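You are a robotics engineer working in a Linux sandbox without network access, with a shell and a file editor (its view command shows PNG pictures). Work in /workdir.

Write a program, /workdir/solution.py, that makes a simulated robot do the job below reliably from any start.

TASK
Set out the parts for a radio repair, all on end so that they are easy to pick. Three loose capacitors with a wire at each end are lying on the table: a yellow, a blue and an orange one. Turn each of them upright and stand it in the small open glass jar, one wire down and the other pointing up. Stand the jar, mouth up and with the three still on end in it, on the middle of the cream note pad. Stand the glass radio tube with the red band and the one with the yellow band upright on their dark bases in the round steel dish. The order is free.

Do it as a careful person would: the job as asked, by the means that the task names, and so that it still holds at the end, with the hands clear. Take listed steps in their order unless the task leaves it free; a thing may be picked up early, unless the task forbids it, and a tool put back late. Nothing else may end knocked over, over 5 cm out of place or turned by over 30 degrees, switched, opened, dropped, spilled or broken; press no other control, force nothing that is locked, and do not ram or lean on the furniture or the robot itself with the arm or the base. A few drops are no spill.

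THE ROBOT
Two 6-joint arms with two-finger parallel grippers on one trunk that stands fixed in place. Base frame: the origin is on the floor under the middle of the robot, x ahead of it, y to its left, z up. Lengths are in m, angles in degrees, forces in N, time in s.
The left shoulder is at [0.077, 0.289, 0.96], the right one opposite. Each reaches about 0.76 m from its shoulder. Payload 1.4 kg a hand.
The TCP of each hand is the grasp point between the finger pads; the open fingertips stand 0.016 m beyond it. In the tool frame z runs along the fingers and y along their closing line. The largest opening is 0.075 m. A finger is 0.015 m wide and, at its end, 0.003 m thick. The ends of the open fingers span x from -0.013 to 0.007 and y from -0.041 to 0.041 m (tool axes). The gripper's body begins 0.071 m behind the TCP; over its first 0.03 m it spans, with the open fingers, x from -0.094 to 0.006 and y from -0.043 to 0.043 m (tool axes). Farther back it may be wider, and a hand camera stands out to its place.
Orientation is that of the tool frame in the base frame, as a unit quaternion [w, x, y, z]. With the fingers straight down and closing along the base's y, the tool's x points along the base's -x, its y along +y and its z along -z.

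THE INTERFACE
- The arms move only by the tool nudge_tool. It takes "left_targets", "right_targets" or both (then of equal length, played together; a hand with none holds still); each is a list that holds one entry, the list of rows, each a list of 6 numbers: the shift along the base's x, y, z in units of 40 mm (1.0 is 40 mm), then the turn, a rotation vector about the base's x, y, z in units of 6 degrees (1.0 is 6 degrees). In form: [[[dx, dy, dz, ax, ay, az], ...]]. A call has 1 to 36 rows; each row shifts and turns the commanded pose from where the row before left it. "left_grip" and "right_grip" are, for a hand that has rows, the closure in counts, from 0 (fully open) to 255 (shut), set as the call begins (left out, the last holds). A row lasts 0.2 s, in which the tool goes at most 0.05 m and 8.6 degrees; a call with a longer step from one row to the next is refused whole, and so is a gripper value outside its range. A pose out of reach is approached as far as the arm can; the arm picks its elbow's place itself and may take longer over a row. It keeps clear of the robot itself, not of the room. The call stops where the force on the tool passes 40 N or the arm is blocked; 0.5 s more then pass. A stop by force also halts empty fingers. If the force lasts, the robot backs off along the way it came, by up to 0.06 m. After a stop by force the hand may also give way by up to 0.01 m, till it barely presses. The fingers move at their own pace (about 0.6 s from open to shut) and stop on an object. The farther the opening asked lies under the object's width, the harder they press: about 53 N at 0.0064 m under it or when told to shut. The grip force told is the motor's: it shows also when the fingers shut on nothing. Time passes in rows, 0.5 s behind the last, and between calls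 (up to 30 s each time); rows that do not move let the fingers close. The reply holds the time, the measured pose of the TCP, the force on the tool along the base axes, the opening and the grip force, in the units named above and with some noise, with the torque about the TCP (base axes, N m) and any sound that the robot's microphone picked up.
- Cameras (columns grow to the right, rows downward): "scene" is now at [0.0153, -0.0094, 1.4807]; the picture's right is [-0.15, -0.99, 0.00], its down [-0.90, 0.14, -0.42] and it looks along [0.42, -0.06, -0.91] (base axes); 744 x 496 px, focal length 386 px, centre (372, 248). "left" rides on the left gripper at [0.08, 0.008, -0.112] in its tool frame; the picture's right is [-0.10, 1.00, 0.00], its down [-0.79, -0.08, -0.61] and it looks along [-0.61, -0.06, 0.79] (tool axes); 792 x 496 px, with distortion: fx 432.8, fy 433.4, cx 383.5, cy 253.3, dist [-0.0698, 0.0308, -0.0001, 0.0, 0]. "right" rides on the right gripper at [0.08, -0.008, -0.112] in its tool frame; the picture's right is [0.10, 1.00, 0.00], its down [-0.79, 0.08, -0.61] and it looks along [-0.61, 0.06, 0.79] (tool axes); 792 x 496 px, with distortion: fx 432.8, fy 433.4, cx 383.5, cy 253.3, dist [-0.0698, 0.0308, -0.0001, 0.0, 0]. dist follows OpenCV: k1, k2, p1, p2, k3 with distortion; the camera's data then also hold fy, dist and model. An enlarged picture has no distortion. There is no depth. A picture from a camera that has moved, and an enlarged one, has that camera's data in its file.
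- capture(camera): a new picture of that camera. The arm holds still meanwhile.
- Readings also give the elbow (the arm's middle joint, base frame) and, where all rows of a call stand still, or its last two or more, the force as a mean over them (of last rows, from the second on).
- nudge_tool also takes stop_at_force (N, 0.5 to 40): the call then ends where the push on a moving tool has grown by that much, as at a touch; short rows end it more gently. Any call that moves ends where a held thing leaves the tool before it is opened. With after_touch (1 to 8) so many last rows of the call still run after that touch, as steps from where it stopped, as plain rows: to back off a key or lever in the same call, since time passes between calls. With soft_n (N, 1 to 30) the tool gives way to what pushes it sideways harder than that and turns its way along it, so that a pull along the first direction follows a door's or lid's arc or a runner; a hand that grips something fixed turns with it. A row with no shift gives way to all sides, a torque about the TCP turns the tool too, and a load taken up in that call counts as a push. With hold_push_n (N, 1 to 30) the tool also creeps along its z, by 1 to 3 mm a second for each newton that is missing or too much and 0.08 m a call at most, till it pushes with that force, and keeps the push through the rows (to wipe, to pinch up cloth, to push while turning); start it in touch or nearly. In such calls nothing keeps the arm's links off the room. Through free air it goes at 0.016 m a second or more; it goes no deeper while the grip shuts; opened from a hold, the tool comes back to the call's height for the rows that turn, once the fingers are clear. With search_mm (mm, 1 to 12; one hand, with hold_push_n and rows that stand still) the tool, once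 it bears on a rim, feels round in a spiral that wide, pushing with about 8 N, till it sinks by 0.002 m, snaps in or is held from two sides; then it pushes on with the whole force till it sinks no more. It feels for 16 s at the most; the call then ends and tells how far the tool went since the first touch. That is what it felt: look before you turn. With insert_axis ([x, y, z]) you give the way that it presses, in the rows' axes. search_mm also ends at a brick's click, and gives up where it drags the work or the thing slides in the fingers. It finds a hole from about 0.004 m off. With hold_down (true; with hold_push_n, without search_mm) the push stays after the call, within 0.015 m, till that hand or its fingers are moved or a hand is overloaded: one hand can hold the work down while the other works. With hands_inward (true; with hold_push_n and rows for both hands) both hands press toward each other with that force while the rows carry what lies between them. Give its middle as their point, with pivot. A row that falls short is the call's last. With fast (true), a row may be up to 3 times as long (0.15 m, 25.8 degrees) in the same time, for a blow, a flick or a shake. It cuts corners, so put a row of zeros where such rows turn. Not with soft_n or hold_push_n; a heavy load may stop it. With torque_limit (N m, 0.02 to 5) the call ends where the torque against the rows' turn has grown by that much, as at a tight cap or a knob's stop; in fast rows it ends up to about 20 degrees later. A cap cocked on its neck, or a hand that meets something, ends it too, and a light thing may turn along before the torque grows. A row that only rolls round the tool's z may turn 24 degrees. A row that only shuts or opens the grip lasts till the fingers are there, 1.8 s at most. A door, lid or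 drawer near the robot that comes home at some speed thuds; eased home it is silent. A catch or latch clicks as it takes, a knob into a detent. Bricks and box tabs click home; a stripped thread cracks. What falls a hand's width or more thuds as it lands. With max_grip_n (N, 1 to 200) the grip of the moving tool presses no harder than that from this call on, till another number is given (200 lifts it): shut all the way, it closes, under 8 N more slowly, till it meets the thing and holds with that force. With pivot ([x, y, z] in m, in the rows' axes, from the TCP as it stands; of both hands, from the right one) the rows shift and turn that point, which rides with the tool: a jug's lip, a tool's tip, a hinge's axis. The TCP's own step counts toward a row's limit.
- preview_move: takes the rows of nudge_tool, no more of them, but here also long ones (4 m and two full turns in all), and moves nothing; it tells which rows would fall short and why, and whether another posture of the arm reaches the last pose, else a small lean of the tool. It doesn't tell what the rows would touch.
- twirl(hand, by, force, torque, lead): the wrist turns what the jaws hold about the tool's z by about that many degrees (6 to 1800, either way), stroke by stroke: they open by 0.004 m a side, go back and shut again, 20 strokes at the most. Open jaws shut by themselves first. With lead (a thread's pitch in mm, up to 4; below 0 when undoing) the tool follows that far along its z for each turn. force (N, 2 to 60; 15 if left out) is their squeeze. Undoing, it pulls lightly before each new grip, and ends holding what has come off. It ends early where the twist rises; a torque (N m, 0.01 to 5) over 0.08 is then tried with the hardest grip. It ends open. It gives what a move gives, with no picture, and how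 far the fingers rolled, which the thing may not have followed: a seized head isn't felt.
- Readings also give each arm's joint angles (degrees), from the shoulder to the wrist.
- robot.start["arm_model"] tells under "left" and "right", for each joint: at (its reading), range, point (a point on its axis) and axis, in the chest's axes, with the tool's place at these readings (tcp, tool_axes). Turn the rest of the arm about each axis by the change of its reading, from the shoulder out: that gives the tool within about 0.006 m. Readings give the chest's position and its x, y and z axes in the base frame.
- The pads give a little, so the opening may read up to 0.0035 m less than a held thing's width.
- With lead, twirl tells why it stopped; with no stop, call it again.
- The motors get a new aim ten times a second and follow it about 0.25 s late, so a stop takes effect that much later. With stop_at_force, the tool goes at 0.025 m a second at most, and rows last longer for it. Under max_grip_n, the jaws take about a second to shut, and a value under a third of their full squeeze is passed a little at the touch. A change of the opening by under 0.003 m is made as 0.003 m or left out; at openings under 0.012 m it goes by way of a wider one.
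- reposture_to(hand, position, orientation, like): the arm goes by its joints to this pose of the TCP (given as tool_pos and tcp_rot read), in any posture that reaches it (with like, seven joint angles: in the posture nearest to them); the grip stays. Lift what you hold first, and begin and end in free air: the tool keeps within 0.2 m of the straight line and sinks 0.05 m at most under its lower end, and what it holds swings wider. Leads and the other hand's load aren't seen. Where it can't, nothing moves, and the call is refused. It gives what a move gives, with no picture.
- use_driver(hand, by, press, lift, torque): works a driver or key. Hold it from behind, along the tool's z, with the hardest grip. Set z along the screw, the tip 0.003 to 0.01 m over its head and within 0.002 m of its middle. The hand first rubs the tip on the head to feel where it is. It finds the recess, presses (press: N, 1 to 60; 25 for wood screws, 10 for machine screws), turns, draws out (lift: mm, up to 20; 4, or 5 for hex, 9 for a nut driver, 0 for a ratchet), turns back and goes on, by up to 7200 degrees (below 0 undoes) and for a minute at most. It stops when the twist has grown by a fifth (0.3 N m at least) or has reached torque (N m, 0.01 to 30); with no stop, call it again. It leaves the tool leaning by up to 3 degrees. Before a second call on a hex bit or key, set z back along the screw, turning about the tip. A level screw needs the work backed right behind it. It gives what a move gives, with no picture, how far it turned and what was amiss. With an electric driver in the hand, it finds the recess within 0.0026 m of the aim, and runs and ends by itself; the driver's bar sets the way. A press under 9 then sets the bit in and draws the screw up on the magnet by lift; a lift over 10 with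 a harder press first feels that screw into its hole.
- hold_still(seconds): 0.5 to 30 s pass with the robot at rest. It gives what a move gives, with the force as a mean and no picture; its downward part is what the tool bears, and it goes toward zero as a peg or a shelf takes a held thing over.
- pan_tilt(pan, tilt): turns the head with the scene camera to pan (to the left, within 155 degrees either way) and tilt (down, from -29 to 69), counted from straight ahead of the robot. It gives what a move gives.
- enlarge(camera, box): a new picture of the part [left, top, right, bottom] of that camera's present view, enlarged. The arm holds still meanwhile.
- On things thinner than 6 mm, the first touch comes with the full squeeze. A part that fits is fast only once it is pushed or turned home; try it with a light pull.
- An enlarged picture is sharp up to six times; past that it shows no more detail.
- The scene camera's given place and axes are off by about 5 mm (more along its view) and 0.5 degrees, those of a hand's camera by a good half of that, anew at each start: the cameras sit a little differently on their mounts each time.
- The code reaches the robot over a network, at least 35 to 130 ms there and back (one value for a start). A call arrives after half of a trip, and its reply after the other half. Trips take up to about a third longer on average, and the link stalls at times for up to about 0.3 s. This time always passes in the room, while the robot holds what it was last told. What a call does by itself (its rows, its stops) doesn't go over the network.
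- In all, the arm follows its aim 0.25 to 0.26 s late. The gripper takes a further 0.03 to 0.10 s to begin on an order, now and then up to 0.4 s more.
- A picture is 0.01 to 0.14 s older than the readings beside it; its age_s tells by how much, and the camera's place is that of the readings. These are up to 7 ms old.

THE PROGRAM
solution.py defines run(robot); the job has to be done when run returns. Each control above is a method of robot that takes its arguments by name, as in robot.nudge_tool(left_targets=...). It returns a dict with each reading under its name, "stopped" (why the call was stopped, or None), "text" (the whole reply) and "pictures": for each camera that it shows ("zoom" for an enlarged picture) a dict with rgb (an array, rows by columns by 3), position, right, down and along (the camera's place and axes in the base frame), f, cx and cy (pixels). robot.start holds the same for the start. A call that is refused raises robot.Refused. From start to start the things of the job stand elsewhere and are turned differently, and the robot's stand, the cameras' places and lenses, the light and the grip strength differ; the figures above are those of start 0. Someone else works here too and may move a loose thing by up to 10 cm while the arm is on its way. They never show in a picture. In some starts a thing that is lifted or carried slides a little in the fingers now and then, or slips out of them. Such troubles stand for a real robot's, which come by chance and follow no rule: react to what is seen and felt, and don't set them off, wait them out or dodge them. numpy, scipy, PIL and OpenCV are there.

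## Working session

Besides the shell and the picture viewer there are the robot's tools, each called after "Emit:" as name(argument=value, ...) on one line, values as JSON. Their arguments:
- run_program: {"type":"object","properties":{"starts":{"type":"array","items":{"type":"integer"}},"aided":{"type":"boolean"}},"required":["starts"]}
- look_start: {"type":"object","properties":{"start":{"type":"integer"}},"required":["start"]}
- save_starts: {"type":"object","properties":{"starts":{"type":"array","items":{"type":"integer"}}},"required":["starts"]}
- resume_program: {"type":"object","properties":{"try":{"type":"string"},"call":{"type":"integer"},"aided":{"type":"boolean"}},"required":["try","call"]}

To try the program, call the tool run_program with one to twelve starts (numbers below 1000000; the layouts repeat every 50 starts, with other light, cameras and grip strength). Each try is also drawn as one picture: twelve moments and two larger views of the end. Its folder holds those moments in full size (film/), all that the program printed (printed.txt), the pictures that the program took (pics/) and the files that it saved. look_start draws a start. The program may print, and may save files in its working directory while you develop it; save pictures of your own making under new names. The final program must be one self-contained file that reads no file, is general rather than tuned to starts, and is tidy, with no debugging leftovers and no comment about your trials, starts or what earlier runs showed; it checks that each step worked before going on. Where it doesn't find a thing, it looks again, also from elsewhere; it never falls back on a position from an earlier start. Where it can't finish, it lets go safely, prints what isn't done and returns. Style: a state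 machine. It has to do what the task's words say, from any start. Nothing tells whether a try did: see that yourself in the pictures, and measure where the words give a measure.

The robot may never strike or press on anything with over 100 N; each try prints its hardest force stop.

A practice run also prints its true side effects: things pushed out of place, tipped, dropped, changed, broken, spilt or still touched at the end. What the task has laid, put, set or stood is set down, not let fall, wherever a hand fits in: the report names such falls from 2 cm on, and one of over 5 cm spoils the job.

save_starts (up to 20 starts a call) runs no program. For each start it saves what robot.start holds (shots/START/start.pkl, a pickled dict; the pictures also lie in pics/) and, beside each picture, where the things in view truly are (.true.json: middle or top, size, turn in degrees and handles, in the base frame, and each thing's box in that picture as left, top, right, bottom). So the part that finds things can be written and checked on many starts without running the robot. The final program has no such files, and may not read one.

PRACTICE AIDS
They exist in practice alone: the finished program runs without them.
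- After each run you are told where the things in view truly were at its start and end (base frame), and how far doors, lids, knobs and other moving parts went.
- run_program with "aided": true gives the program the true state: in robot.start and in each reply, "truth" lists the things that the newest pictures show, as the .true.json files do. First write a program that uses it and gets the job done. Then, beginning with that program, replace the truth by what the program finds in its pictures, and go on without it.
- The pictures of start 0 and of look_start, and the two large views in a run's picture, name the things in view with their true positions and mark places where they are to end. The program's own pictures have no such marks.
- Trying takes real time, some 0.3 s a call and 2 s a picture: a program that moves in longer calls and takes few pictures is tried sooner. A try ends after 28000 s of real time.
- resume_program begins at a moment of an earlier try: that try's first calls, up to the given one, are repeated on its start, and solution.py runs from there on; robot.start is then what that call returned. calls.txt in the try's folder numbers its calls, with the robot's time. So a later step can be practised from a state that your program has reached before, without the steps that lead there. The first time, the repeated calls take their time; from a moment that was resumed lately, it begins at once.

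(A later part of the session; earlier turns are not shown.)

```bash
cd /workdir && cat src/a_*.py src/b_*.py
```

```text
"""Sets out the parts for a radio repair.

Two radio tubes are stood in the steel dish, the glass jar is stood on the middle of the note
pad, and three capacitors are turned upright and stood in the jar.

The program is a state machine (see Job). The head camera surveys the bench, the hand cameras
refine what it found, and one Kalman filter (see World) estimates both the places of the things
and the errors of the arms and cameras. After each thing the bench is surveyed anew, and the
next step is chosen from what is seen there.
"""
import itertools
from contextlib import suppress
from dataclasses import dataclass, replace
from functools import cached_property

import cv2
import numpy as np
from scipy.linalg import block_diag
from scipy.spatial import ConvexHull, cKDTree
from scipy.spatial.transform import Rotation

MM = 0.001
DEG = np.pi / 180
UP = np.array([0.0, 0.0, 1.0])
TABLE = 0.76
SIDES = {"left": 1, "right": -1}


class Setback(Exception):
    """A step did not work; the job goes on from a new look at the bench."""


# ---------------------------------------------------------------- geometry

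def turn(vector):
    return cv2.Rodrigues(np.asarray(vector, float))[0]


def turn_vector(matrix):
    return Rotation.from_matrix(matrix).as_rotvec()


def unit(vector):
    return vector / (np.linalg.norm(vector, axis=-1, keepdims=True) + 1e-12)


def level(heading):
    """The level unit vector with this heading."""
    return np.array([np.cos(heading), np.sin(heading), 0.0])


def heading_of(vector):
    return np.arctan2(vector[1], vector[0])


def wrap(angle):
    return (angle + np.pi) % (2 * np.pi) - np.pi


def angle_between(a, b):
    return np.arccos(np.clip(unit(a) @ unit(b), -1, 1))


def flat_distance(a, b):
    return np.linalg.norm((a - b)[..., :2], axis=-1)


def axes_along(z, towards=(1.0, 0.3, 0.2)):
    """Axes whose third one is z and whose first one faces `towards`."""
    z = unit(np.asarray(z, float))
    y = unit(np.cross(z, towards))
    return np.column_stack([np.cross(y, z), y, z])


def hand_axes(heading, tilt=0.0, lean=0.0):
    """Tool axes: fingers down, tilted to point along the heading, then leant to its left."""
    return turn(UP * heading) @ turn([lean, 0, 0]) @ turn([0, -tilt, 0]) @ np.diag([-1.0, 1.0, -1.0])


@dataclass(frozen=True)
class Pose:
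    p: np.ndarray
    R: np.ndarray

    def __matmul__(self, other):
        return Pose(self.p + self.R @ other.p, self.R @ other.R)

    def inverse(self):
        return Pose(-self.R.T @ self.p, self.R.T)

    def apply(self, points):
        return np.asarray(points) @ self.R.T + self.p

    def shifted(self, shift):
        return Pose(self.p + shift, self.R)

    def line_to(self, other, step=10 * MM, step_angle=3 * DEG):
        """Evenly spaced poses on the straight way to the other pose, this one left out."""
        way, twist = other.p - self.p, turn_vector(other.R @ self.R.T)
        count = int(max(np.linalg.norm(way) / step, np.linalg.norm(twist) / step_angle)) + 1
        return [Pose(self.p + way * t, turn(twist * t) @ self.R) for t in np.arange(1, count + 1) / count]

    @property
    def axis(self):
        return self.R[:, 2]


def pose_from(position, *axes):
    return Pose(np.array(position, float), Rotation.from_matrix(np.column_stack(axes)).as_matrix())


class Convex:
    """A convex solid."""

    def __init__(self, points):
        self.points = points
        planes = np.unique(ConvexHull(points).equations.round(7), axis=0)
        self.normals, self.offsets = planes[:, :3], planes[:, 3]

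    def distance(self, points):
        """A lower bound of the distance to each point; below zero inside."""
        return (points @ self.normals.T + self.offsets).max(axis=-1)

    def hides(self, eye, points, margin=0.0):
        """Whether the solid lies between the eye and each point."""
        start = self.normals @ eye + self.offsets - margin
        rate = (points - eye) @ self.normals.T + 1e-12
        crossing = -start / rate
        enter = np.where(rate < 0, crossing, 0.0).max(axis=1)
        leave = np.where(rate > 0, crossing, 1.0).min(axis=1)
        return np.maximum(enter, 0.0) < np.minimum(leave, 1.0)


def rings(profile, count=24):
    """Points on a body of revolution about z, from its (height, radius) pairs."""
    angle = np.arange(count) * 2 * np.pi / count
    return np.vstack([np.column_stack([r * np.cos(angle), r * np.sin(angle), np.full(count, z)])
                      for z, r in profile])


def box(xs, ys, zs):
    return np.array(list(itertools.product(xs, ys, zs)), float)


# ---------------------------------------------------------------- the arms

class Chain:
    """Kinematics of an arm: base yaw, three pitch joints, wrist yaw and roll."""

    MARGIN = 4 * DEG
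    LEAST_BEND = 17 * DEG
    HAND_BALLS = MM * np.array([(-8, 0, -17, 34), (-40, 0, -75, 59), (-61, 0, -187, 46), (83, 0, -122, 18)])
    BODY_BOXES = MM * np.array([(0, 168, 434, 865, 5), (300, 59, 0, 968, 75)])

    def __init__(self, model, chest):
        self.moving = [i for i, (low, high) in enumerate(model["range"]) if low < high]
        self.at = np.radians(model["at"])[self.moving]
        self.limits = np.radians(model["range"])[self.moving]
        self.points = chest.apply(np.array(model["point"])[self.moving])
        self.axes = unit(np.array(model["axis"])[self.moving] @ chest.R.T)
        self.tool = chest @ pose_from(model["tcp"], *model["tool_axes"])

        base, shoulder, elbow, wrist, yaw_point, roll_point = self.points
        centre = roll_point + self.axes[5] * ((yaw_point - roll_point) @ self.axes[5])
        self.centre_in_tool = self.tool.inverse().apply(centre)
        self.shoulder = np.array([flat_distance(shoulder, base), shoulder[2]])
        self.links = [np.linalg.norm(b - a) for a, b in ((shoulder, elbow), (elbow, wrist), (wrist, centre))]
        self.signs = np.ones(6)
        self.zero = self._angles(self.tool)
        nudged = self._angles(self.forward(self.at + DEG)[0])
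        self.signs = np.sign(wrap(nudged - self.zero))

    def forward(self, q):
        """The tool's pose, the joints' places and the Jacobian."""
        link, axes, points = Pose(np.zeros(3), np.eye(3)), [], []
        for point, axis, angle in zip(self.points, self.axes, q - self.at):
            axes.append(link.R @ axis)
            points.append(link.apply(point))
            rotation = turn(axis * angle)
            link = link @ Pose(point - rotation @ point, rotation)
        tool, axes, points = link @ self.tool, np.array(axes), np.array(points)
        return tool, points, np.vstack([np.cross(axes, tool.p - points).T, axes.T])

    def _angles(self, pose):
        upper, fore, hand = self.links
        centre = pose.apply(self.centre_in_tool) - self.points[0] * [1, 1, 0]
        heading = heading_of(centre)
        x, _, z = (turn(-UP * heading) @ pose.R).T
        pitch = np.arctan2(z[0], -z[2])
        out = np.hypot(centre[0], centre[1]) - hand * np.sin(pitch) - self.shoulder[0]
        up = centre[2] + hand * np.cos(pitch) - self.shoulder[1]
        cosine = (out ** 2 + up ** 2 - upper ** 2 - fore ** 2) / (2 * upper * fore)
        if abs(cosine) > np.cos(self.LEAST_BEND / 2):
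            return None
        bend = np.arccos(cosine)
        rise = np.arctan2(up, out) + np.arctan2(fore * np.sin(bend), upper + fore * np.cos(bend))
        normal = np.array([-np.cos(pitch), 0, -np.sin(pitch)])
        roll = np.arctan2(np.cross(normal, x) @ z, normal @ x)
        return np.array([heading, rise, bend, pitch - rise + bend, np.arcsin(z[1]), roll])

    def inverse(self, pose):
        """The joint angles for a pose, limits aside, or None where it is too far."""
        angles = self._angles(pose)
        return None if angles is None else self.at + self.signs * wrap(angles - self.zero)

    def body_gap(self, q):
        """How far the hand is from the robot's stand and from the arms' bases."""
        x, y, z = self.forward(q)[0].apply(self.HAND_BALLS[:, :3]).T
        gaps = [np.linalg.norm(np.maximum([x - front, abs(abs(y) - middle) - half_width, z - top], 0), axis=0) - skin
                for middle, front, half_width, top, skin in self.BODY_BOXES]
        return (np.array(gaps) - self.HAND_BALLS[:, 3]).min()

    def room(self, q):
        """How far, as an angle, a posture is from a limit, the stretched elbow or the robot's body."""
        bend = self.zero[2] + self.signs[2] * (q[2] - self.at[2])
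        to_limits = np.minimum(q - self.limits[:, 0], self.limits[:, 1] - q).min()
        room = min(to_limits - self.MARGIN, bend - self.LEAST_BEND)
        return room if room < -self.MARGIN else min(room, self.body_gap(q) * DEG / (2 * MM))


# ---------------------------------------------------------------- shapes

OPEN = 75 * MM
FINGER = MM * np.array([
    (6.5, 0, 16), (-6.5, 0, 16), (6.5, 3.5, 16), (-6.5, 3.5, 16), (-66, 0, -44), (-94, 0, -60),
    (-94, 24, -62), (6.5, 0, -65), (6.5, 24, -62)])
FINGERTIP = MM * np.array([
    (6, 0.8, 16), (-5, 0.8, 16.3), (6, 3, 15.2), (-27.6, 0.8, -8), (6, 7.6, -10)])
FINGER_SOLID = Convex(FINGER)
HAND_SOLIDS = [
    Convex(MM * box((-94, 6), (-55, 55), (-95, -63))),
    Convex(MM * box((-94, -12), (-32, 32), (-145, -95))),
    Convex(MM * box((-105, 15), (-55, 55), (-215, -135))),
    Convex(MM * np.vstack([box((68, 98), (-23, 23), (-137, -107)), box((-15,), (-20, 20), (-137, -112))])),
]


def on_finger(points, side, width):
    """Takes points of one finger's frame to the tool frame."""
    return (points + [0, width / 2, 0]) * [1, side, 1]


def from_finger(points, side, width):
    return points * [1, side, 1] - [0, width / 2, 0]


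@dataclass(frozen=True, eq=False)
class Feature:
    """What a picture shows of a thing: the outline of a convex part, a thin line or a rim."""
    style: str
    colour: str
    contrast: float
    points: np.ndarray
    width: float = 0.0
    doubt: float = 0.3 * MM
    behind: Convex = None
    telling: bool = True


@dataclass(eq=False)
class Thing:
    """One of the things of the job. Its z axis is its axis of symmetry."""
    name: str
    kind: str
    colour: str
    features: list
    profile: np.ndarray
    frame: np.ndarray = None
    holder: str = None

    @property
    def width(self):
        return 2 * self.profile[:, 1].max()

    @cached_property
    def sections(self):
        """The profile's (height, radius) pairs, a few millimetres apart."""
        steps = np.r_[0, np.cumsum(np.linalg.norm(np.diff(self.profile, axis=0), axis=1))]
        spots = np.union1d(steps, np.arange(0, steps[-1], 3 * MM + self.width / 20))
        return np.column_stack([np.interp(spots, steps, column) for column in self.profile.T])

    @cached_property
    def surface(self):
        if self.kind == "pad":
            return box(np.linspace(-0.5, 0.5, 16), np.linspace(-0.5, 0.5, 12), (1,)) * PAD_SIZE
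        return np.vstack([rings([(z, r)], 1 + int(r / (0.8 * MM))) for z, r in self.sections])

    @cached_property
    def body(self):
        return Convex(rings(self.profile[self.profile[:, 1] > 0], 12))

    def hides(self, eye, points):
        """Whether it lies between the eye and each point, both given in its frame."""
        if self.kind in ("jar", "pad"):
            return np.zeros(len(points), bool)
        hidden = self.body.hides(eye, points)
        if self.kind == "dish" and eye[2] > DISH_RIM[0]:
            at_rim = eye + (points - eye) * (eye[2] - DISH_RIM[0]) / np.maximum(eye[2] - points[:, 2:], MM)
            hidden &= np.maximum(flat_distance(at_rim, 0), flat_distance(points, 0)) > DISH_RIM[1]
        return hidden

    def distance(self, points):
        """How far each point, given in the thing's frame, is from it; below zero inside."""
        along = np.abs(points[:, 2:] - self.sections[:, 0])
        across = np.hypot(points[:, :1], points[:, 1:2]) - self.sections[:, 1]
        return np.where(along < 2 * MM, across, np.hypot(along, np.maximum(across, 0))).min(axis=1)


def circle(height, radius):
    points = rings([(height, radius)], 48)
    return np.vstack([points, points[:1]])


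WIRE_END = 46.5 * MM
JAR_HEIGHT, JAR_NECK, JAR_FLOOR = 52 * MM, 18 * MM, 4 * MM
JAR_RING = (41 * MM, 21.5 * MM)
PAD_SIZE = MM * np.array([127, 90, 4])
DISH_RIM = (41 * MM, 73 * MM)
DISH_FLOOR = (14 * MM, 63 * MM)


def capacitor(colour, half_profile):
    half = MM * np.array(half_profile, float)
    body = np.vstack([half[::-1] * [-1, 1], half])
    wires = [Feature("line", "grey", 0.12, np.outer([half[-1, 0] + 4 * MM, WIRE_END - MM], end * UP),
                     width=MM, doubt=0.2 * MM, behind=Convex(rings(body, 12)), telling=False)
             for end in (-1, 1)]
    profile = np.vstack([(-WIRE_END, 0), (body[0, 0], 0), body, (body[-1, 0], 0), (WIRE_END, 0)])
    return Thing(f"{colour} capacitor", "capacitor", colour,
                 [Feature("outline", colour, 0.35, rings(body))] + wires, profile)


def tube(colour, height):
    profile = MM * np.array([(0, 13), (22, 13), (36, 16), (52, 16), (height - 26, 11), (height - 15, 11),
                             (height - 8, 4), (height, 4)], float)
    features = [
        Feature("outline", "dark", 0.25, rings(MM * np.array([(0, 13), (22, 13)])),
                behind=Convex(rings(profile[1:] + [0, MM / 2], 12))),
        Feature("outline", colour, 0.3, rings(MM * np.array([(24, 14), (35, 16)])), doubt=MM,
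                behind=Convex(rings(np.vstack([MM * np.array([36, 16.5]), profile[3:]]), 12))),
        Feature("outline", "yellow", 0.35, rings(MM * np.array([(height - 8, 3.65), (height, 3.65)]))),
    ]
    return Thing(f"tube with the {colour} band", "tube", colour, features, profile)


def things_of_the_job():
    jar_profile = MM * np.array([(0, 22), (4, 24.5), (32, 24.5), (42, 23), (44, 20.5), (52, 20.5)])
    jar_ring = Feature("line", "olive", 0.04, circle(*JAR_RING), width=3.5 * MM)
    pad_edge = Feature("outline", "cream", 0.05, box((-0.5, 0.5), (-0.5, 0.5), (0, 1)) * PAD_SIZE)
    dish_profile = MM * np.array([(14, 63), (42, 71), (42, 75), (0, 67)])
    dish_rim = Feature("rim", "grey", 0.15, circle(*DISH_RIM), doubt=1.5 * MM)
    return [
        capacitor("blue", [(14, 6), (15, 5)]),
        capacitor("orange", [(10, 7), (13.5, 6.1), (16, 3.6), (17, 1)]),
        capacitor("yellow", [(11.5, 5), (13, 4), (13.5, 2.5)]),
        Thing("jar", "jar", "olive", [jar_ring], jar_profile),
        tube("red", 85),
        tube("yellow", 95),
        Thing("note pad", "pad", "cream", [pad_edge], np.array([(0, 0), (PAD_SIZE[2], 0)])),
        Thing("dish", "dish", "grey", [dish_rim], dish_profile),
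    ]
```

```bash
cd /workdir && cat src/c_*.py src/d_*.py
```

```text
# ---------------------------------------------------------------- pictures

HUES = {"blue": (215, 30), "orange": (21, 15), "red": (5, 15), "yellow": (48, 19)}


@dataclass
class Marks:
    """Points along a feature, with their pixels and the normals of the feature there."""
    feature: Feature
    points: np.ndarray
    pixels: np.ndarray
    normals: np.ndarray
    scale: float
    share: float


def camera_of(picture):
    return pose_from(picture["position"], picture["right"], picture["down"], picture["along"])


class View:
    """A picture, balanced so that the bench is white, and its camera as the robot tells it."""

    def __init__(self, picture, white):
        self.camera = camera_of(picture)
        self.focal = np.array([picture["f"], picture.get("fy") or picture["f"]])
        self.centre = np.array([picture["cx"], picture["cy"]]) - 0.5
        self.radial = np.zeros(2) if picture.get("dist") is None else np.array(picture["dist"][:2])
        rgb = cv2.GaussianBlur(picture["rgb"].astype(np.float32), (0, 0), 0.7)
        self.rgb = np.minimum(rgb / white, 255 / white.max()).astype(np.float32)
        self.rgb /= np.percentile(self.rgb[::4, ::4, 1], 80)
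        self.size = np.array(rgb.shape[1::-1])
        self.fields = {}
        self.side = self.posture = self.width = None

    def field(self, colour):
        """How much of a colour each pixel has."""
        if colour not in self.fields:
            red, green, blue = cv2.split(self.rgb)
            if colour in HUES:
                hue, saturation, value = cv2.split(cv2.cvtColor(self.rgb, cv2.COLOR_RGB2HSV))
                off = ((hue - HUES[colour][0] + 180) % 360 - 180) / HUES[colour][1]
                amount = np.exp(-off ** 4) * saturation * value / (value + 0.15)
            elif colour == "olive":
                amount = np.minimum(green - blue, 0.25 * (green - blue) + 3 * (green - red))
                amount = np.clip(cv2.GaussianBlur(amount, (0, 0), 0.8), -0.02, 0.2)
            elif colour == "cream":
                amount = np.clip((red + green - 2 * blue) / (red + green + 0.3), -0.02, 0.11)
            elif colour == "dark":
                amount = 1 - np.minimum(red / 2 + green / 2, 0.7)
            else:
                amount = green
            self.fields[colour] = amount.astype(np.float32)
        return self.fields[colour]

    def project(self, local):
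        """The pixels of points given in the camera's frame; far off for those not ahead."""
        ahead = local[..., 2:] > np.maximum(0.02, 0.6 * np.hypot(local[..., :1], local[..., 1:2]))
        flat = np.where(ahead, local[..., :2] / np.maximum(local[..., 2:], 0.02), 3.0)
        square = (flat ** 2).sum(axis=-1, keepdims=True)
        return self.centre + self.focal * flat * (1 + square * (self.radial[0] + square * self.radial[1]))

    def contains(self, pixels, border=3):
        return ((pixels > border) & (pixels < self.size - 1 - border)).all(axis=-1)

    def sample(self, colour, pixels):
        return cv2.remap(self.field(colour), pixels.astype(np.float32), None, cv2.INTER_LINEAR,
                         borderMode=cv2.BORDER_REPLICATE)

    def trace(self, feature, pose, hidden):
        """The visible marks of a feature whose thing has this pose in the camera's frame."""
        local = pose.apply(feature.points)
        corners = self.project(local)
        order = np.arange(len(corners))
        if feature.style == "outline":
            if corners.max() > 1.5 * self.size[0]:
                return None
            order = cv2.convexHull(corners.astype(np.float32), returnPoints=False).ravel()
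            order = np.append(order, order[0])
        sides = np.diff(corners[order], axis=0)
        lengths = np.r_[0, np.cumsum(np.linalg.norm(sides, axis=1))]
        count = int(np.clip(lengths[-1] / 5, 6, 48))
        if feature.style != "outline":
            lengths = order
        spots = (np.arange(count) + 0.5) / count * lengths[-1]
        points = np.column_stack([np.interp(spots, lengths, column) for column in feature.points[order].T])
        normals = unit(sides[np.maximum(np.searchsorted(lengths, spots) - 1, 0)][:, ::-1] * [1, -1])
        pixels = self.project(pose.apply(points))
        seen = self.contains(pixels) & ~hidden(points)
        if feature.behind is not None:
            seen &= ~feature.behind.hides(pose.inverse().p, points)
        if seen.sum() < 3:
            return None
        return Marks(feature, points[seen], pixels[seen], normals[seen],
                     self.focal[0] / local[:, 2].mean(), seen.mean())

    def response(self, marks, shifts, slack):
        """How well the picture fits each mark at each shift; 1 is a clear fit."""
        feature = marks.feature
        at = marks.pixels[:, None] + shifts
        across = marks.normals[:, None] * (slack + 0.6 * feature.width * marks.scale)
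        inner, outer = self.sample(feature.colour, at - across), self.sample(feature.colour, at + across)
        if feature.style == "outline":
            fit = inner - outer
        elif feature.style == "rim":
            fit = np.abs(inner - outer)
        else:
            core = marks.normals[:, None] * 0.25 * feature.width * marks.scale
            fit = (self.sample(feature.colour, at - core) + self.sample(feature.colour, at + core)
                   - inner - outer) / 2
            if feature.colour == "grey":
                fit = np.abs(fit)
            fit = fit - np.abs(inner - outer) / 4
        return fit / feature.contrast * self.contains(at)

    def offsets(self, marks, shift, reach):
        """How far along its normal each mark truly lies, and whether it was found."""
        steps = np.arange(-reach, reach + 0.1, 0.25)
        fit = self.response(marks, shift + steps[:, None] * marks.normals[:, None], 1.3)
        best = (fit * (1 - 0.4 * (steps / reach) ** 2)).argmax(axis=1)
        rows = np.arange(len(best))
        peak = fit[rows, best]
        top = np.maximum(fit - 0.7 * peak[:, None], 0) * (np.abs(steps - steps[best, None]) < 3)
        found = (peak > 0.5) & (best > 0) & (best < len(steps) - 1)
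        return top @ steps / (top.sum(axis=1) + 1e-9) + marks.normals @ shift, found


def stitched(left, right):
    """One picture from two enlargements that lie side by side, at the exposure of the darker."""
    ratio = np.median(left["rgb"][:, -3:].mean(axis=(1, 2)) / (right["rgb"][:, :3].mean(axis=(1, 2)) + 1e-3))
    parts = [left["rgb"] * min(1.0, 1 / ratio), right["rgb"] * min(1.0, ratio)]
    return {**left, "rgb": np.hstack(parts)}


def white_of(pictures):
    """A camera's colour cast, from the bright and plain pixels of its pictures."""
    pixels = np.vstack([cv2.blur(picture["rgb"], (3, 3))[::4, ::4].reshape(-1, 3) for picture in pictures])
    pixels = pixels[pixels.max(axis=1) < 248].astype(float)
    bright = pixels[pixels[:, 1] >= np.percentile(pixels[:, 1], 75)]
    casts = bright / bright[:, 1:2]
    near = np.abs(casts - np.median(casts, axis=0)).max(axis=1) < 0.03
    return casts[near].mean(axis=0)


# ---------------------------------------------------------------- the estimate

@dataclass(frozen=True)
class Posture:
    """Joint angles as read, and the side (-1 to 1) of each joint's play that they lie on."""
    q: np.ndarray
    play: np.ndarray = 0.0


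def cross_matrix(v):
    return np.array([[0, -v[2], v[1]], [v[2], 0, -v[0]], [-v[1], v[0], 0]])


def carried(rate, lever):
    """The twist of a point of a rigid body, from that of a point `lever` before it."""
    return np.vstack([rate[:3] - cross_matrix(lever) @ rate[3:], rate[3:]])


class World:
    """A Kalman filter over the poses of the things and the errors of arms and cameras."""

    DRIFT = DEG * np.array([0.05, 0.08, 0.08, 0.12, 0.12, 0.12])
    DRIFT_WAY = 40 * DEG
    ARM_ERRORS = {
        "zero": DEG * np.array([0.7, 0.7, 0.7, 2.5, 2.0, 2.7]),
        "sag": DEG * np.array([0.0, 0.6, 0.6, 1.0, 1.0, 0.0]),
        "lash": DEG * np.array([0.0, 0.0, 0.0, 0.2, 0.2, 0.0]),
        "play": DEG * np.array([0.12, 0.04, 0.04, 0.05, 0.05, 0.1]),
        "drift": DRIFT,
        "base": MM * np.array([11.0, 5.0, 6.0]),
        "mount": np.r_[2 * MM, 2 * MM, 3 * MM, np.full(3, 0.35 * DEG)],
    }
    HEAD_ERROR = np.r_[5 * MM, 5 * MM, 10 * MM, np.full(3, 0.6 * DEG)]

    def __init__(self, chains, mounts, things):
        self.chains, self.mounts, self.things = chains, mounts, things
        sizes = {"head": 6, **{thing: 6 for thing in things}}
        sizes.update({(side, name): len(spread) for side in SIDES for name, spread in self.ARM_ERRORS.items()})
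        ends = np.cumsum(list(sizes.values()))
        self.blocks = {key: slice(end - size, end) for (key, size), end in zip(sizes.items(), ends)}
        self.x, self.P = np.zeros(ends[-1]), np.zeros((ends[-1], ends[-1]))
        self.last_q = {side: chains[side].at for side in SIDES}
        self._reset("head", 0.0, np.diag(self.HEAD_ERROR))
        for side in SIDES:
            self.forget_arm(side)

    def __getitem__(self, key):
        return self.x[self.blocks[key]]

    def _reset(self, key, value, root):
        block = self.blocks[key]
        self.x[block] = value
        self.P[block, :] = self.P[:, block] = 0.0
        self.P[block, block] = root @ root.T

    def forget_arm(self, side):
        for name, spread in self.ARM_ERRORS.items():
            self._reset((side, name), 0.0, np.diag(spread))

    def put(self, thing, pose, spread, axes=np.eye(3), holder=None):
        """Starts a thing's estimate anew; `spread` is its doubt along and about the axes."""
        thing.frame, thing.holder = pose.R, holder
        self._reset(thing, np.r_[pose.p, 0, 0, 0], np.kron(np.eye(2), axes) * spread)

    def loosen(self, key, spread):
        block = self.blocks[key]
        self.P[block, block] += np.diag(np.square(spread))

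    def pose(self, thing):
        """A thing's pose on the bench or, while it is held, in the tool frame."""
        return Pose(self[thing][:3].copy(), turn(self[thing][3:]) @ thing.frame)

    # -- arms and cameras

    def _joint_terms(self, side, posture):
        tool, _, jacobian = self.chains[side].forward(posture.q)
        weight_at = tool.R @ [-0.03, 0.0, -0.09]
        load = -carried(jacobian, weight_at)[2] / 0.3
        return {"zero": np.ones(6), "sag": load, "lash": np.tanh(load / 0.03), "play": posture.play,
                "drift": np.ones(6)}

    def _joint_errors(self, side, terms):
        return sum(term * self[side, name] for name, term in terms.items())

    def tool_and_rate(self, side, posture):
        """Where the tool truly is, and how that changes with the state."""
        terms = self._joint_terms(side, posture)
        pose, _, jacobian = self.chains[side].forward(posture.q + self._joint_errors(side, terms))
        rate = np.zeros((6, len(self.x)))
        for name, term in terms.items():
            rate[:, self.blocks[side, name]] = jacobian * term
        rate[:3, self.blocks[side, "base"]] = np.eye(3)
        return pose.shifted(self[side, "base"]), rate

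    def tool(self, side, posture):
        return self.tool_and_rate(side, posture)[0]

    def joints_for(self, side, pose, play=0.0):
        """The readings at which the tool truly has this pose, or None."""
        q = self.chains[side].inverse(pose.shifted(-self[side, "base"]))
        if q is None:
            return None
        return q - self._joint_errors(side, self._joint_terms(side, Posture(q - self[side, "zero"], play)))

    def camera(self, view):
        """Where a view's camera truly was, and how that changes with the state."""
        if view.side is None:
            key, given, rate = "head", view.camera, np.zeros((6, len(self.x)))
        else:
            tool, rate = self.tool_and_rate(view.side, view.posture)
            key, given = (view.side, "mount"), tool @ self.mounts[view.side]
            rate = carried(rate, given.p - tool.p)
        rate[:, self.blocks[key]] = np.kron(np.eye(2), given.R)
        return given @ Pose(self[key][:3], turn(self[key][3:])), rate

    def drift(self, side, q):
        """What the arm's model leaves out changes with the posture."""
        keep = np.exp(-np.linalg.norm(q - self.last_q[side]) / self.DRIFT_WAY - 0.02)
        block = self.blocks[side, "drift"]
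        self.x[block] *= keep
        self.P[block, :] *= keep
        self.P[:, block] *= keep
        self.P[block, block] += np.diag(self.DRIFT ** 2) * (1 - keep ** 2)
        self.last_q[side] = q

    def correct(self, prior, residuals, rates, noise):
        """One step of the iterated filter; returns how unlikely the prior makes the new state."""
        x, P = prior
        inverse = np.linalg.inv(rates @ P @ rates.T + noise)
        pull = rates.T @ inverse @ (residuals + rates @ (self.x - x))
        self.x = x + P @ pull
        self.P = P - P @ rates.T @ inverse @ rates @ P
        self.P = (self.P + self.P.T) / 2
        return pull @ P @ pull

    def snapshot(self):
        return self.x.copy(), self.P.copy()

    def restore(self, snapshot):
        self.x, self.P = (part.copy() for part in snapshot)


class Sighting:
    """Matches the things of the world with one view, and corrects the world by it."""

    GOOD, GOOD_IN_HAND = 0.5, 0.3
    SURPRISING = 25
    SLIDE = np.r_[4 * MM, 0.8 * MM, 4 * MM, 1.5 * DEG, 6 * DEG, 1.5 * DEG]

    def __init__(self, world, view, wanted=()):
        self.world, self.view, self.wanted = world, view, wanted
        self.surprise = 0.0
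        self.refresh()

    def refresh(self):
        """Takes up the present estimate."""
        self.camera, self.camera_rate = self.world.camera(self.view)
        if self.view.side:
            self.tool, self.tool_rate = self.world.tool_and_rate(self.view.side, self.view.posture)
        self.screens = {thing: self._placed(thing)[0].inverse() for thing in self.world.things
                        if thing.frame is not None and thing.holder in (None, self.view.side)}

    def _placed(self, thing):
        """A thing's pose and its rate; None stands for the gripper itself."""
        if thing is None:
            return self.tool, self.tool_rate
        pose, rate, axes = self.world.pose(thing), np.zeros_like(self.camera_rate), np.eye(3)
        if thing.holder:
            rate, axes = carried(self.tool_rate, self.tool.R @ pose.p), self.tool.R
            pose = self.tool @ pose
        rate[:, self.world.blocks[thing]] = np.kron(np.eye(2), axes)
        return pose, rate

    def _hidden(self, thing, points):
        """Which of a thing's points lie behind another thing or behind the gripper."""
        hidden = np.zeros(len(points), bool)
        for other, to_other in self.screens.items():
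            if other is not thing:
                hidden |= other.hides(to_other.apply(self.camera.p), to_other.apply(points))
        if not self.view.side:
            return hidden
        to_tool, width = self.tool.inverse(), self.view.width
        eye, points = to_tool.apply(self.camera.p), to_tool.apply(points)
        hidden |= HAND_SOLIDS[0].hides(eye, points, 3 * MM)
        for side in (-1, 1):
            hidden |= FINGER_SOLID.hides(from_finger(eye, side, width), from_finger(points, side, width), MM)
        return hidden

    def marks(self, thing, pose):
        if thing is None:
            features = [Feature("outline", "dark", 0.2, on_finger(FINGERTIP, side, self.view.width))
                        for side in (-1, 1)]
            hidden = lambda points: points[:, 2] < -3 * MM
        else:
            features = thing.features
            hidden = lambda points: self._hidden(thing, pose.apply(points))
        traced = (self.view.trace(feature, self.camera.inverse() @ pose, hidden) for feature in features)
        return [marks for marks in traced if marks is not None]

    def _pixel_rates(self, points, pose, rate):
        """How the pixels of a thing's points change with the state."""
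        places = pose.apply(points)
        x, y, z = self.camera.inverse().apply(places).T
        zero = np.zeros(len(z))
        by_place = np.stack([np.column_stack([1 / z, zero, -x / z ** 2]),
                             np.column_stack([zero, 1 / z, -y / z ** 2])], axis=1)
        by_place = self.view.focal[0] * by_place @ self.camera.R.T
        return (by_place @ (rate[:3] - self.camera_rate[:3])
                + np.cross((places - pose.p)[:, None], by_place) @ rate[3:]
                - np.cross((places - self.camera.p)[:, None], by_place) @ self.camera_rate[3:])

    def best_shift(self, traced, shifts, costs=0.0, slack=2.5):
        """The shift at which the telling marks fit best, and how well."""
        fits = [np.clip(self.view.response(marks, shifts, slack), -0.5, 1.2).mean(axis=0) * marks.share
                for marks in traced if marks.feature.telling]
        scores = np.sum(fits, axis=0) / sum(marks.share for marks in traced if marks.feature.telling)
        best = np.argmax(scores - costs)
        return shifts[best], scores[best]

    def shows(self, thing, traced):
        """Whether enough of a thing should be in sight to judge it; a little will do for those wanted."""
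        shares = [marks.share for marks in traced if marks.feature.telling]
        return sum(shares) > (0.12 if thing in self.wanted else 0.55)

    def search(self, thing):
        """Looks for a thing as far around its expected place as the doubt reaches."""
        pose, rate = self._placed(thing)
        traced = self.marks(thing, pose)
        if not self.shows(thing, traced):
            return None, None
        rates = self._pixel_rates(traced[0].points.mean(axis=0, keepdims=True), pose, rate)[0]
        doubt = rates @ self.world.P @ rates.T + np.eye(2) * 1.5 ** 2
        reach = np.minimum(3.5 * np.sqrt(np.diag(doubt)), 150)
        step = max(1.0, reach.max() / 60)
        shifts = np.stack(np.meshgrid(*(np.arange(-r, r, step) for r in reach)), axis=-1).reshape(-1, 2)
        distances = np.einsum("ij,jk,ik->i", shifts, np.linalg.inv(doubt), shifts)
        inside = distances < 3.5 ** 2
        return self.best_shift(traced, shifts[inside], 0.015 * distances[inside], 2.0 + step / 2)

    def fit(self, shifts, prior):
        """Fits the state to the marks of these things, each of which lies off by its shift."""
        for stage, reach in enumerate((7, 4, 3)):
            residuals, rates, noises = [], [], []
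            for thing, shift in shifts.items():
                pose, rate = self._placed(thing)
                shift = shift if stage == 0 else np.zeros(2)
                for marks in self.marks(thing, pose):
                    offsets, found = self.view.offsets(marks, shift, reach)
                    if found.sum() < 3:
                        continue
                    offsets, normals = offsets[found], marks.normals[found]
                    misfits = offsets - normals @ shift
                    misfits -= np.median(misfits)
                    common = 0.3 + marks.feature.doubt * marks.scale
                    swell = 0.0 if marks.feature.style == "line" else 2 * common
                    noises.append(np.diag(1 + (misfits / (reach / 4)) ** 2) + swell ** 2
                                  + common ** 2 * normals @ normals.T)
                    residuals.append(offsets)
                    rates.append(np.einsum("ij,ijk->ik", normals,
                                           self._pixel_rates(marks.points[found], pose, rate)))
            if residuals:
                self.surprise = self.world.correct(prior, np.concatenate(residuals), np.vstack(rates),
                                                   block_diag(*noises))
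                self.refresh()

    def _match_once(self, things):
        self.refresh()
        prior, found, missed = self.world.snapshot(), [], []
        for thing in things:
            shift, score = self.search(thing)
            if score is None:
                continue
            if score < (self.GOOD_IN_HAND if thing is not None and thing.holder else self.GOOD):
                missed.append(thing)
                continue
            self.fit({**{other: np.zeros(2) for other in found}, thing: shift}, prior)
            found.append(thing)
        return found, missed

    def match(self, things):
        """Returns the things that were found, and those that should have been but were not."""
        side = self.view.side
        if side is None:
            return self._match_once(things)
        held = [thing for thing in things if thing is not None and thing.holder]
        self.world.drift(side, self.view.posture.q)
        for thing in held:
            self.world.loosen(thing, self.SLIDE / 8)
        before = self.world.snapshot()
        found, missed = self._match_once(things)
        if missed or self.surprise > self.SURPRISING:
            first, surprised = self.world.snapshot(), self.surprise > self.SURPRISING
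            self.world.restore(before)
            self.world.loosen((side, "drift"), 6 * World.DRIFT)
            for thing in held:
                self.world.loosen(thing, self.SLIDE)
            found_now, missed_now = self._match_once(things)
            if len(found_now) + surprised > len(found):
                return found_now, missed_now
            self.world.restore(first)
            self.refresh()
        return found, missed
```

```bash
cd /workdir && cat src/e_*.py src/f_*.py src/g_*.py
```

```text
# ---------------------------------------------------------------- finding things

CELL = MM
MAP_X, MAP_Y = np.arange(0.18, 0.80, CELL), np.arange(-0.66, 0.66, CELL)
FAR_EDGE = 0.74
LOW = 5 * MM


def on_map(row, column, height=0.0):
    return np.stack(np.broadcast_arrays(MAP_X[0] + row * CELL, MAP_Y[0] + column * CELL, TABLE + height), axis=-1)


def cell_of(points):
    return np.round((points[..., :2] - [MAP_X[0], MAP_Y[0]]) / CELL).clip(-5000, 5000).astype(np.int32)


def disc(radius):
    return cv2.getStructuringElement(cv2.MORPH_ELLIPSE, (2 * round(radius / CELL) + 1,) * 2)


def ring_mean(chart, radius, width, weight=np.ones_like):
    """The mean of a chart over a ring around each of its cells, weighted by the bearing."""
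    span = np.arange(-int((radius + width) / CELL), int((radius + width) / CELL) + 1) * CELL
    ring = np.abs(np.hypot(span[:, None], span) - radius) < width / 2
    kernel = ring * weight(np.arctan2(span, span[:, None])) / ring.sum()
    return cv2.filter2D(chart.astype(np.float32), -1, kernel.astype(np.float32))


def peaks(chart, count, least):
    """The places of a chart's highest peaks."""
    tops = (chart == cv2.dilate(chart, np.ones((21, 21), np.uint8))) & (chart > least)
    rows, columns = np.nonzero(tops & (MAP_X < FAR_EDGE)[:, None])
    best = np.argsort(-chart[rows, columns])[:count]
    return on_map(rows[best], columns[best])


def blobs(mask, gap, least, most):
    """The cells of each patch of a mask whose area (m^2) lies in a range, small gaps closed."""
    mask = cv2.morphologyEx(mask.astype(np.uint8), cv2.MORPH_CLOSE, disc(gap))
    _, labels, stats, _ = cv2.connectedComponentsWithStats(mask)
    for label, (left, top, width, height, area) in enumerate(stats):
        if label and least < area * CELL ** 2 < most:
            rows, columns = np.nonzero(labels[top:top + height, left:left + width] == label)
            yield on_map(rows + top, columns + left)


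def standing(place, heading=0.0, height=0.0):
    return Pose(np.r_[place[:2], TABLE + height], turn(UP * heading))


def lying(place, heading, height):
    return Pose(np.r_[place[:2], TABLE + height], axes_along(level(heading), UP))


def leaning(thing, jar, azimuth, tip=None, gap=0.0):
    """A capacitor in the jar, leaning to the rim; `tip` is its lower end's offset from the middle."""
    at_rim = level(azimuth) * (JAR_NECK - thing.width / 2 - gap)
    tip = at_rim - level(azimuth) * 5.5 * MM if tip is None else tip
    axis = unit(at_rim + UP * (JAR_HEIGHT - JAR_FLOOR) - tip)
    return Pose(jar.p + UP * JAR_FLOOR + tip + axis * WIRE_END, axes_along(axis))


class Survey:
    """Finds things anywhere in a view: colours and circles propose poses, the marks judge them."""

    SHIFTS = np.stack(np.meshgrid(*[np.arange(-4.0, 4.5)] * 2), axis=-1).reshape(-1, 2)
    SURE = {"pad": 0.75, "dish": 0.7, "jar": 0.75, "tube": 0.68, "capacitor": 0.75}

    def __init__(self, sighting):
        self.sighting, self.view = sighting, sighting.view
        self.lookups = {}

    def chart(self, colour, height):
        """A colour field as a map of the level at this height over the bench."""
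        if height not in self.lookups:
            places = on_map(np.arange(len(MAP_X))[:, None], np.arange(len(MAP_Y)), height)
            pixels = self.view.project(self.sighting.camera.inverse().apply(places)).astype(np.float32)
            self.lookups[height] = pixels, self.view.contains(pixels, 0)
        pixels, inside = self.lookups[height]
        return self.view.sample(colour, pixels) * inside

    def edges(self, height):
        """The strength and the bearing of the change of brightness."""
        along_x, along_y = np.gradient(cv2.GaussianBlur(self.chart("grey", height), (0, 0), 0.8))
        return np.hypot(along_x, along_y), np.arctan2(along_y, along_x)

    def shade(self, clouds, height, margin):
        """The cells of the map at this height that the clouds of points cover in this view."""
        eye, mask = self.sighting.camera.p, np.zeros((len(MAP_X), len(MAP_Y)), np.uint8)
        for cloud in clouds:
            cast = eye + (cloud - eye) * (TABLE + height - eye[2]) / np.minimum(cloud[:, 2:] - eye[2], -MM)
            cv2.fillConvexPoly(mask, cv2.convexHull(cell_of(cast)[:, ::-1].copy()), 1)
        return cv2.dilate(mask, disc(margin)) > 0

    def best(self, thing, poses):
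        """The pose that the picture bears out best, or None, and its score."""
        winner, top = None, self.SURE[thing.kind]
        for pose in poses:
            traced = self.sighting.marks(thing, pose)
            if pose.p[0] > FAR_EDGE or not self.sighting.shows(thing, traced):
                continue
            shift, score = self.sighting.best_shift(traced, self.SHIFTS, slack=1.8)
            if score > top:
                way = self.sighting.camera.R[:, :2] @ shift / traced[0].scale
                sight = pose.p - self.sighting.camera.p
                winner, top = pose.shifted(way - sight * way[2] / sight[2]), score
        return winner, top

    def find_pad(self, thing):
        area, poses = PAD_SIZE[0] * PAD_SIZE[1], []
        for cells in blobs(self.chart("cream", LOW) > 0.05, 2 * MM, 0.5 * area, 1.6 * area):
            centre, size, angle = cv2.minAreaRect((cells[:, :2] / MM).astype(np.float32))
            poses.append(standing(np.array(centre) * MM, (angle + 90 * (size[0] < size[1])) * DEG))
        return self.best(thing, poses)[0]

    def find_dish(self, thing):
        height, radius = DISH_RIM
        strength, bearing = self.edges(height)
        score = sum(ring_mean(np.minimum(strength, 0.03) * wave(2 * bearing), radius, 5 * MM,
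                              lambda angle, wave=wave: wave(2 * angle)) for wave in (np.cos, np.sin))
        return self.best(thing, [standing(place) for place in peaks(score, 2, 0.0135)])[0]

    def find_jar(self, thing, floor):
        height, radius = JAR_RING
        olive = np.minimum(self.chart("olive", height), 0.06)
        score = ring_mean(olive, radius, 3 * MM) - np.maximum(ring_mean(olive, radius - 7 * MM, 4 * MM),
                                                              ring_mean(olive, radius + 7 * MM, 4 * MM))
        poses = [standing(place, height=floor(place)) for place in peaks(score, 4, 0.005)]
        return self.best(thing, poses)[0]

    def find_tube(self, thing, floor):
        """Upright or lying, at each patch of the band's colour; `floor` tells the height there."""
        eye, upright, fallen = self.sighting.camera.p, [], []
        for cells in blobs(self.chart(thing.colour, 30 * MM) > 0.25, 2 * MM, 40 * MM ** 2, 900 * MM ** 2):
            middle = cells.mean(axis=0) + 30 * MM * UP
            height, sight = floor(middle), middle - eye
            band, low_band = (middle + sight * (height + rise) / sight[2] for rise in (MM, -10 * MM))
            upright += [standing(band + level(heading_of(sight)) * behind, height=height)
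                        for behind in (8 * MM, 13 * MM)]
            fallen += [lying(low_band - level(heading) * 32 * MM, heading, height + 15 * MM)
                       for heading in np.arange(0, 360, 15) * DEG]
        (upright, upright_score), (fallen, fallen_score) = self.best(thing, upright), self.best(thing, fallen)
        return fallen if upright is None or fallen_score > upright_score + 0.15 else upright

    def find_capacitor(self, thing, floor, taken):
        """A lying capacitor, anywhere but in front of the `taken` clouds."""
        mask = (self.chart(thing.colour, LOW) > 0.3) & ~self.shade(taken, LOW, MM)
        poses = []
        for cells in blobs(mask, 2 * MM, 110 * MM ** 2, 900 * MM ** 2):
            middle = cells.mean(axis=0)
            long_way = np.linalg.svd(cells - middle, full_matrices=False)[2][0]
            poses += [lying(middle, heading_of(long_way) + off, floor(middle) + thing.width / 2)
                      for off in (-8 * DEG, 0.0, 8 * DEG)]
        return self.best(thing, poses)[0]

    def find_in_jar(self, thing, jar):
        tips = [np.zeros(3)] + [level(way) * 13 * MM for way in np.arange(0, 360, 60) * DEG]
        return self.best(thing, [leaning(thing, jar, azimuth, tip)
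                                 for azimuth in np.arange(0, 360, 20) * DEG for tip in tips])[0]

    def clutter(self, known):
        """Points on whatever else lies on the bench, and each cell's distance from it or the edge."""
        grey = self.chart("grey", LOW)
        bright = cv2.morphologyEx((grey > 0.7).astype(np.uint8), cv2.MORPH_OPEN, disc(8 * MM))
        outlines = cv2.findContours(bright, cv2.RETR_EXTERNAL, cv2.CHAIN_APPROX_SIMPLE)[0]
        bench = cv2.fillConvexPoly(np.zeros_like(bright), cv2.convexHull(max(outlines, key=cv2.contourArea)), 1)
        bench = cv2.erode(np.maximum.accumulate(bench, axis=0), disc(18 * MM))
        foreign = ((self.edges(LOW)[0] > 0.045) & ~self.shade(known, LOW, 10 * MM)
                   | (grey < 0.6) & ~self.shade(known, LOW, 25 * MM)) & (bench > 0)
        foreign = cv2.morphologyEx(foreign.astype(np.uint8), cv2.MORPH_CLOSE, disc(4 * MM))
        outlines = cv2.findContours(foreign, cv2.RETR_EXTERNAL, cv2.CHAIN_APPROX_SIMPLE)[0]
        foreign = cv2.drawContours(np.zeros_like(foreign), [o for o in outlines if cv2.arcLength(o, True) > 30],
                                   -1, 1, cv2.FILLED)
        girth = cv2.dilate(cv2.distanceTransform(foreign, cv2.DIST_L2, 3), disc(8 * MM)) * CELL
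        rows, columns = np.nonzero(foreign[::4, ::4])
        heights = np.clip(1.5 * girth[::4, ::4][rows, columns], 4 * MM, 32 * MM)
        return on_map(4 * rows, 4 * columns, heights), cv2.distanceTransform(bench & (1 - foreign), cv2.DIST_L2, 3) * CELL


# ---------------------------------------------------------------- moving an arm

FAST, CAREFUL, GENTLE = 30 * MM, 12 * MM, 4 * MM


def tool_as_read(reply, side):
    quaternion = np.roll(reply[f"{side}_tcp_rot"], -1)
    return Pose(np.array(reply[f"{side}_tool_pos"]), Rotation.from_quat(quaternion).as_matrix())


class Arm:
    """Moves one arm. Each joint is led by its friction, so that it comes to rest where it should."""

    FRICTION = DEG * np.array([0.12, 0.6, 0.33, 0.13, 0.22, 0.2])
    STILL = [[0.0] * 6]

    def __init__(self, robot, side, chain, world):
        self.robot, self.side, self.chain, self.world = robot, side, chain, world
        self.slack = np.zeros(6)
        self._read(robot.start)

    def _read(self, reply):
        self.q = self.chain.inverse(tool_as_read(reply, self.side))
        if self.q is None:
            self.q = np.radians(reply[f"{self.side}_joint angles"])[self.chain.moving]
        self.width = reply[f"{self.side}_width"]

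    @property
    def posture(self):
        return Posture(self.q, np.clip(self.slack / self.FRICTION, -1, 1))

    @property
    def pose(self):
        return self.world.tool(self.side, self.posture)

    def _nudge(self, rows, **options):
        try:
            reply = self.robot.nudge_tool(**{f"{self.side}_targets": [rows]}, **options)
        except self.robot.Refused as refusal:
            raise Setback(f"the {self.side} arm refused a move: {refusal}") from refusal
        self._read(reply)
        if reply["stopped"]:
            self.slack = np.zeros(6)
            raise Setback(f"the {self.side} arm stopped: {reply['stopped']}")

    def _paced(self, path, step):
        """The path, resampled to rows that set off and end softly."""
        poses = [self.chain.forward(q)[0] for q in path]
        efforts = [max(np.linalg.norm(b.p - a.p), np.linalg.norm(turn_vector(b.R @ a.R.T)) * FAST / (5 * DEG))
                   for a, b in zip(poses, poses[1:])]
        marks = np.r_[0, np.cumsum(efforts) + 1e-9]
        count = int(marks[-1] / step) + 2
        speeds = np.minimum(np.minimum(np.arange(1, count + 1), np.arange(count, 0, -1)) / 2, 1)
        spots = np.r_[0, np.cumsum(speeds)] / speeds.sum() * marks[-1]
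        return np.column_stack([np.interp(spots, marks, joint) for joint in path.T])

    def follow(self, path, step, pressing=False):
        """Goes through these joint angles; raises a Setback where it is stopped or falls short."""
        path = self._paced(np.vstack([self.q, path]), step)
        moving = np.ptp(path, axis=0) > 0.06 * DEG
        commands = [self.chain.forward(self.q + self.slack)[0]]
        for before, after in zip(path, path[1:]):
            self.slack = np.where(moving & (after != before), self.FRICTION * np.sign(after - before), self.slack)
            commands.append(self.chain.forward(after + self.slack)[0])
        rows = [np.r_[(b.p - a.p) / (40 * MM), turn_vector(b.R @ a.R.T) / (6 * DEG)].tolist()
                for a, b in zip(commands, commands[1:])] + 2 * self.STILL
        for first in range(0, len(rows), 36):
            self._nudge(rows[first:first + 36])
        self.slack += path[-1] - self.q
        if not pressing:
            self._learn_offset()
        if np.linalg.norm(self.chain.forward(path[-1])[0].p - self.chain.forward(self.q)[0].p) > 25 * MM:
            raise Setback(f"the {self.side} arm fell short of its aim")

    def _learn_offset(self):
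        """In free air, what a joint lags beyond its friction is an offset that later commands keep."""
        self.slack = np.clip(self.slack, -self.FRICTION, self.FRICTION)

    def line_to(self, pose, step, pressing=False):
        play = self.posture.play
        path = [self.world.joints_for(self.side, spot, play) for spot in self.pose.line_to(pose)]
        if any(q is None for q in path):
            raise Setback(f"the {self.side} arm cannot reach that far")
        self.follow(path, step, pressing)

    def settle_at(self, pose, step=CAREFUL, within=2 * MM):
        """Goes straight to a pose and takes out what is left of the error."""
        for _ in range(3):
            here = self.pose
            if np.linalg.norm(here.p - pose.p) < within and np.linalg.norm(turn_vector(here.R @ pose.R.T)) < 2 * DEG:
                return
            self.line_to(pose, step)

    def feel_to(self, pose, step=CAREFUL / 2):
        """A short move on which something may be in the way; returns whether the hand got there."""
        way = unit(pose.p - self.pose.p)
        self.line_to(pose, step, pressing=True)
        if (pose.p - self.pose.p) @ way > 4 * MM:
            self.line_to(pose.shifted(way * MM), step, pressing=True)
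        short = (pose.p - self.pose.p) @ way
        if short < 3 * MM:
            self._learn_offset()
        return short < 5 * MM

    def touch_down(self, pose, reach=16 * MM):
        """Lowers the hand to a pose, and on past it, until it is held up; it then presses lightly."""
        for depth in np.arange(4 * MM, reach, 3 * MM):
            self.line_to(pose.shifted(-UP * depth), GENTLE, pressing=True)
            if self.pose.p[2] - (pose.p[2] - depth) > 2.5 * MM:
                return
        raise Setback(f"the {self.side} hand felt nothing under it")

    def open_to(self, width):
        closure = int(np.clip(round(255 * (1 - width / OPEN)), 0, 255))
        self._nudge(5 * self.STILL, **{f"{self.side}_grip": closure})

    def grip(self, force):
        self._nudge(9 * self.STILL, max_grip_n=force, **{f"{self.side}_grip": 255})


# ---------------------------------------------------------------- the bench as it is seen

class Bench:
    """Takes the pictures and keeps what is known of the things."""

    SURVEY_FOCAL = 900

    def __init__(self, robot):
        self.robot = robot
        start = robot.start
        chest = pose_from(start["chest position"], *start["chest axes"])
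        self.chains = {side: Chain(start["arm_model"][side], chest) for side in SIDES}
        self.mounts = {side: tool_as_read(start, side).inverse() @ camera_of(start["pictures"][side])
                       for side in SIDES}
        self.things = things_of_the_job()
        self.capacitors, self.tubes = self.things[:3], self.things[4:6]
        self.jar, self.pad, self.dish = self.things[3], self.things[6], self.things[7]
        self.world = World(self.chains, self.mounts, self.things)
        self.samples = {side: [start["pictures"][side]] for side in SIDES}
        self.head_white = None
        self.clutter, self.room = np.zeros((0, 3)), None

    # -- what is known

    def pose(self, thing):
        return self.world.pose(thing)

    def on_bench(self):
        return [thing for thing in self.things if thing.frame is not None and not thing.holder]

    def cloud(self, thing):
        return self.pose(thing).apply(thing.surface)

    def is_upright(self, thing):
        return abs(self.pose(thing).axis[2]) > 0.7

    def floor(self, place):
        """The height over the bench of what a thing at this place rests on."""
        if self.dish.frame is not None and flat_distance(place, self.pose(self.dish).p) < DISH_RIM[1]:
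            return DISH_FLOOR[0]
        if self.pad.frame is not None and (abs(self.pose(self.pad).inverse().apply(place)[:2]) < PAD_SIZE[:2] / 2).all():
            return PAD_SIZE[2]
        return 0.0

    def in_jar(self, thing):
        return (thing.kind == "capacitor" and thing in self.on_bench() and self.jar.frame is not None
                and self.is_upright(thing) and flat_distance(self.pose(thing).p, self.pose(self.jar).p) < 25 * MM)

    def riders(self, thing):
        """What goes along when this thing is moved."""
        return [other for other in self.capacitors if thing is self.jar and self.in_jar(other)]

    def rest(self, thing, pose, doubt=5 * MM):
        """Notes that a thing stands or lies at about this pose."""
        upright = abs(pose.axis[2]) > 0.7
        if upright and thing.kind == "capacitor":
            height, tilt = 1.5 * MM, 6 * DEG
        elif upright or thing.kind == "capacitor":
            height, tilt = 0.25 * MM, 0.3 * DEG
        else:
            height, tilt = 0.5 * MM, 3 * DEG
        self.world.put(thing, pose, np.r_[doubt, doubt, height, tilt, tilt, 6 * DEG])

    def settled(self, thing, pose):
        """The pose that a thing comes to when it is let go just over a level floor."""
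        floor = self.floor(pose.p)
        if abs(pose.axis[2]) > 0.7 and thing.kind != "capacitor":
            return standing(pose.p, height=floor)
        return lying(pose.p, heading_of(pose.axis), floor + thing.width / 2)

    # -- pictures

    def head_view(self):
        """The whole bench, from two enlargements of the head camera's picture."""
        scene = self.robot.start["pictures"]["scene"]
        height, width = np.array(scene["rgb"].shape[:2]) * scene["f"] / self.SURVEY_FOCAL
        tiles = [self.robot.enlarge(camera="scene", box=[left, scene["cy"] - height / 2, left + width,
                                                         scene["cy"] + height / 2])["pictures"]["zoom"]
                 for left in (scene["cx"] - width, scene["cx"])]
        if self.head_white is None:
            self.head_white = white_of(tiles)
        return Sighting(self.world, View(stitched(*tiles), self.head_white))

    def hand_view(self, arm, wanted=()):
        picture = self.robot.capture(camera=arm.side)["pictures"][arm.side]
        if len(self.samples[arm.side]) < 5:
            self.samples[arm.side].append(picture)
        view = View(picture, white_of(self.samples[arm.side]))
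        q = arm.chain.inverse(view.camera @ self.mounts[arm.side].inverse())
        view.side, view.width = arm.side, arm.width
        view.posture = Posture(arm.q if q is None else q, arm.posture.play)
        return Sighting(self.world, view, wanted)

    def look(self, arm, wanted=(), fingertips=False):
        """Corrects the estimate by a picture of the hand's camera; returns (found, missed)."""
        held = [thing for thing in self.things if thing.holder == arm.side]
        return self.hand_view(arm, wanted).match(self.on_bench() + held + [None] * fingertips)

    def find(self, survey, thing):
        if thing.kind == "pad":
            return survey.find_pad(thing)
        if thing.kind == "dish":
            return survey.find_dish(thing)
        if thing.kind == "jar":
            return survey.find_jar(thing, self.floor)
        if thing.kind == "tube":
            return survey.find_tube(thing, self.floor)
        if self.jar in self.on_bench():
            pose = survey.find_in_jar(thing, self.pose(self.jar))
            if pose is not None:
                return pose
        taken = [self.cloud(other) for other in self.tubes + [self.jar] if other in self.on_bench()]
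        return survey.find_capacitor(thing, self.floor, taken)

    def lost(self):
        return [thing for thing in self.things if thing.frame is None]

    def search(self, sighting, things):
        """Forgets where these things were, and looks for them all over a view."""
        for thing in things:
            thing.frame = None
        for thing in reversed(self.things):
            if thing in things:
                sighting.refresh()
                pose = self.find(Survey(sighting), thing)
                if pose is not None:
                    self.rest(thing, pose)
        sighting.match(self.on_bench())

    def survey(self, arms_away=True):
        """Looks the bench over with the head camera; returns the things that are not where they were."""
        sighting = self.head_view()
        before = self.world.snapshot()
        _, missed = sighting.match(self.on_bench())
        self.world.restore(before)
        changed = self.lost() + missed + self.riders(self.jar) * (self.jar in missed)
        in_jar = {thing: self.pose(thing) for thing in self.riders(self.jar) if self.jar not in missed}
        self.search(sighting, changed)
        for thing in set(in_jar) & set(self.lost()):
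            self.rest(thing, in_jar[thing])
        if arms_away:
            self.clutter, self.room = Survey(sighting).clutter([self.cloud(thing) for thing in self.on_bench()])
        return changed
```

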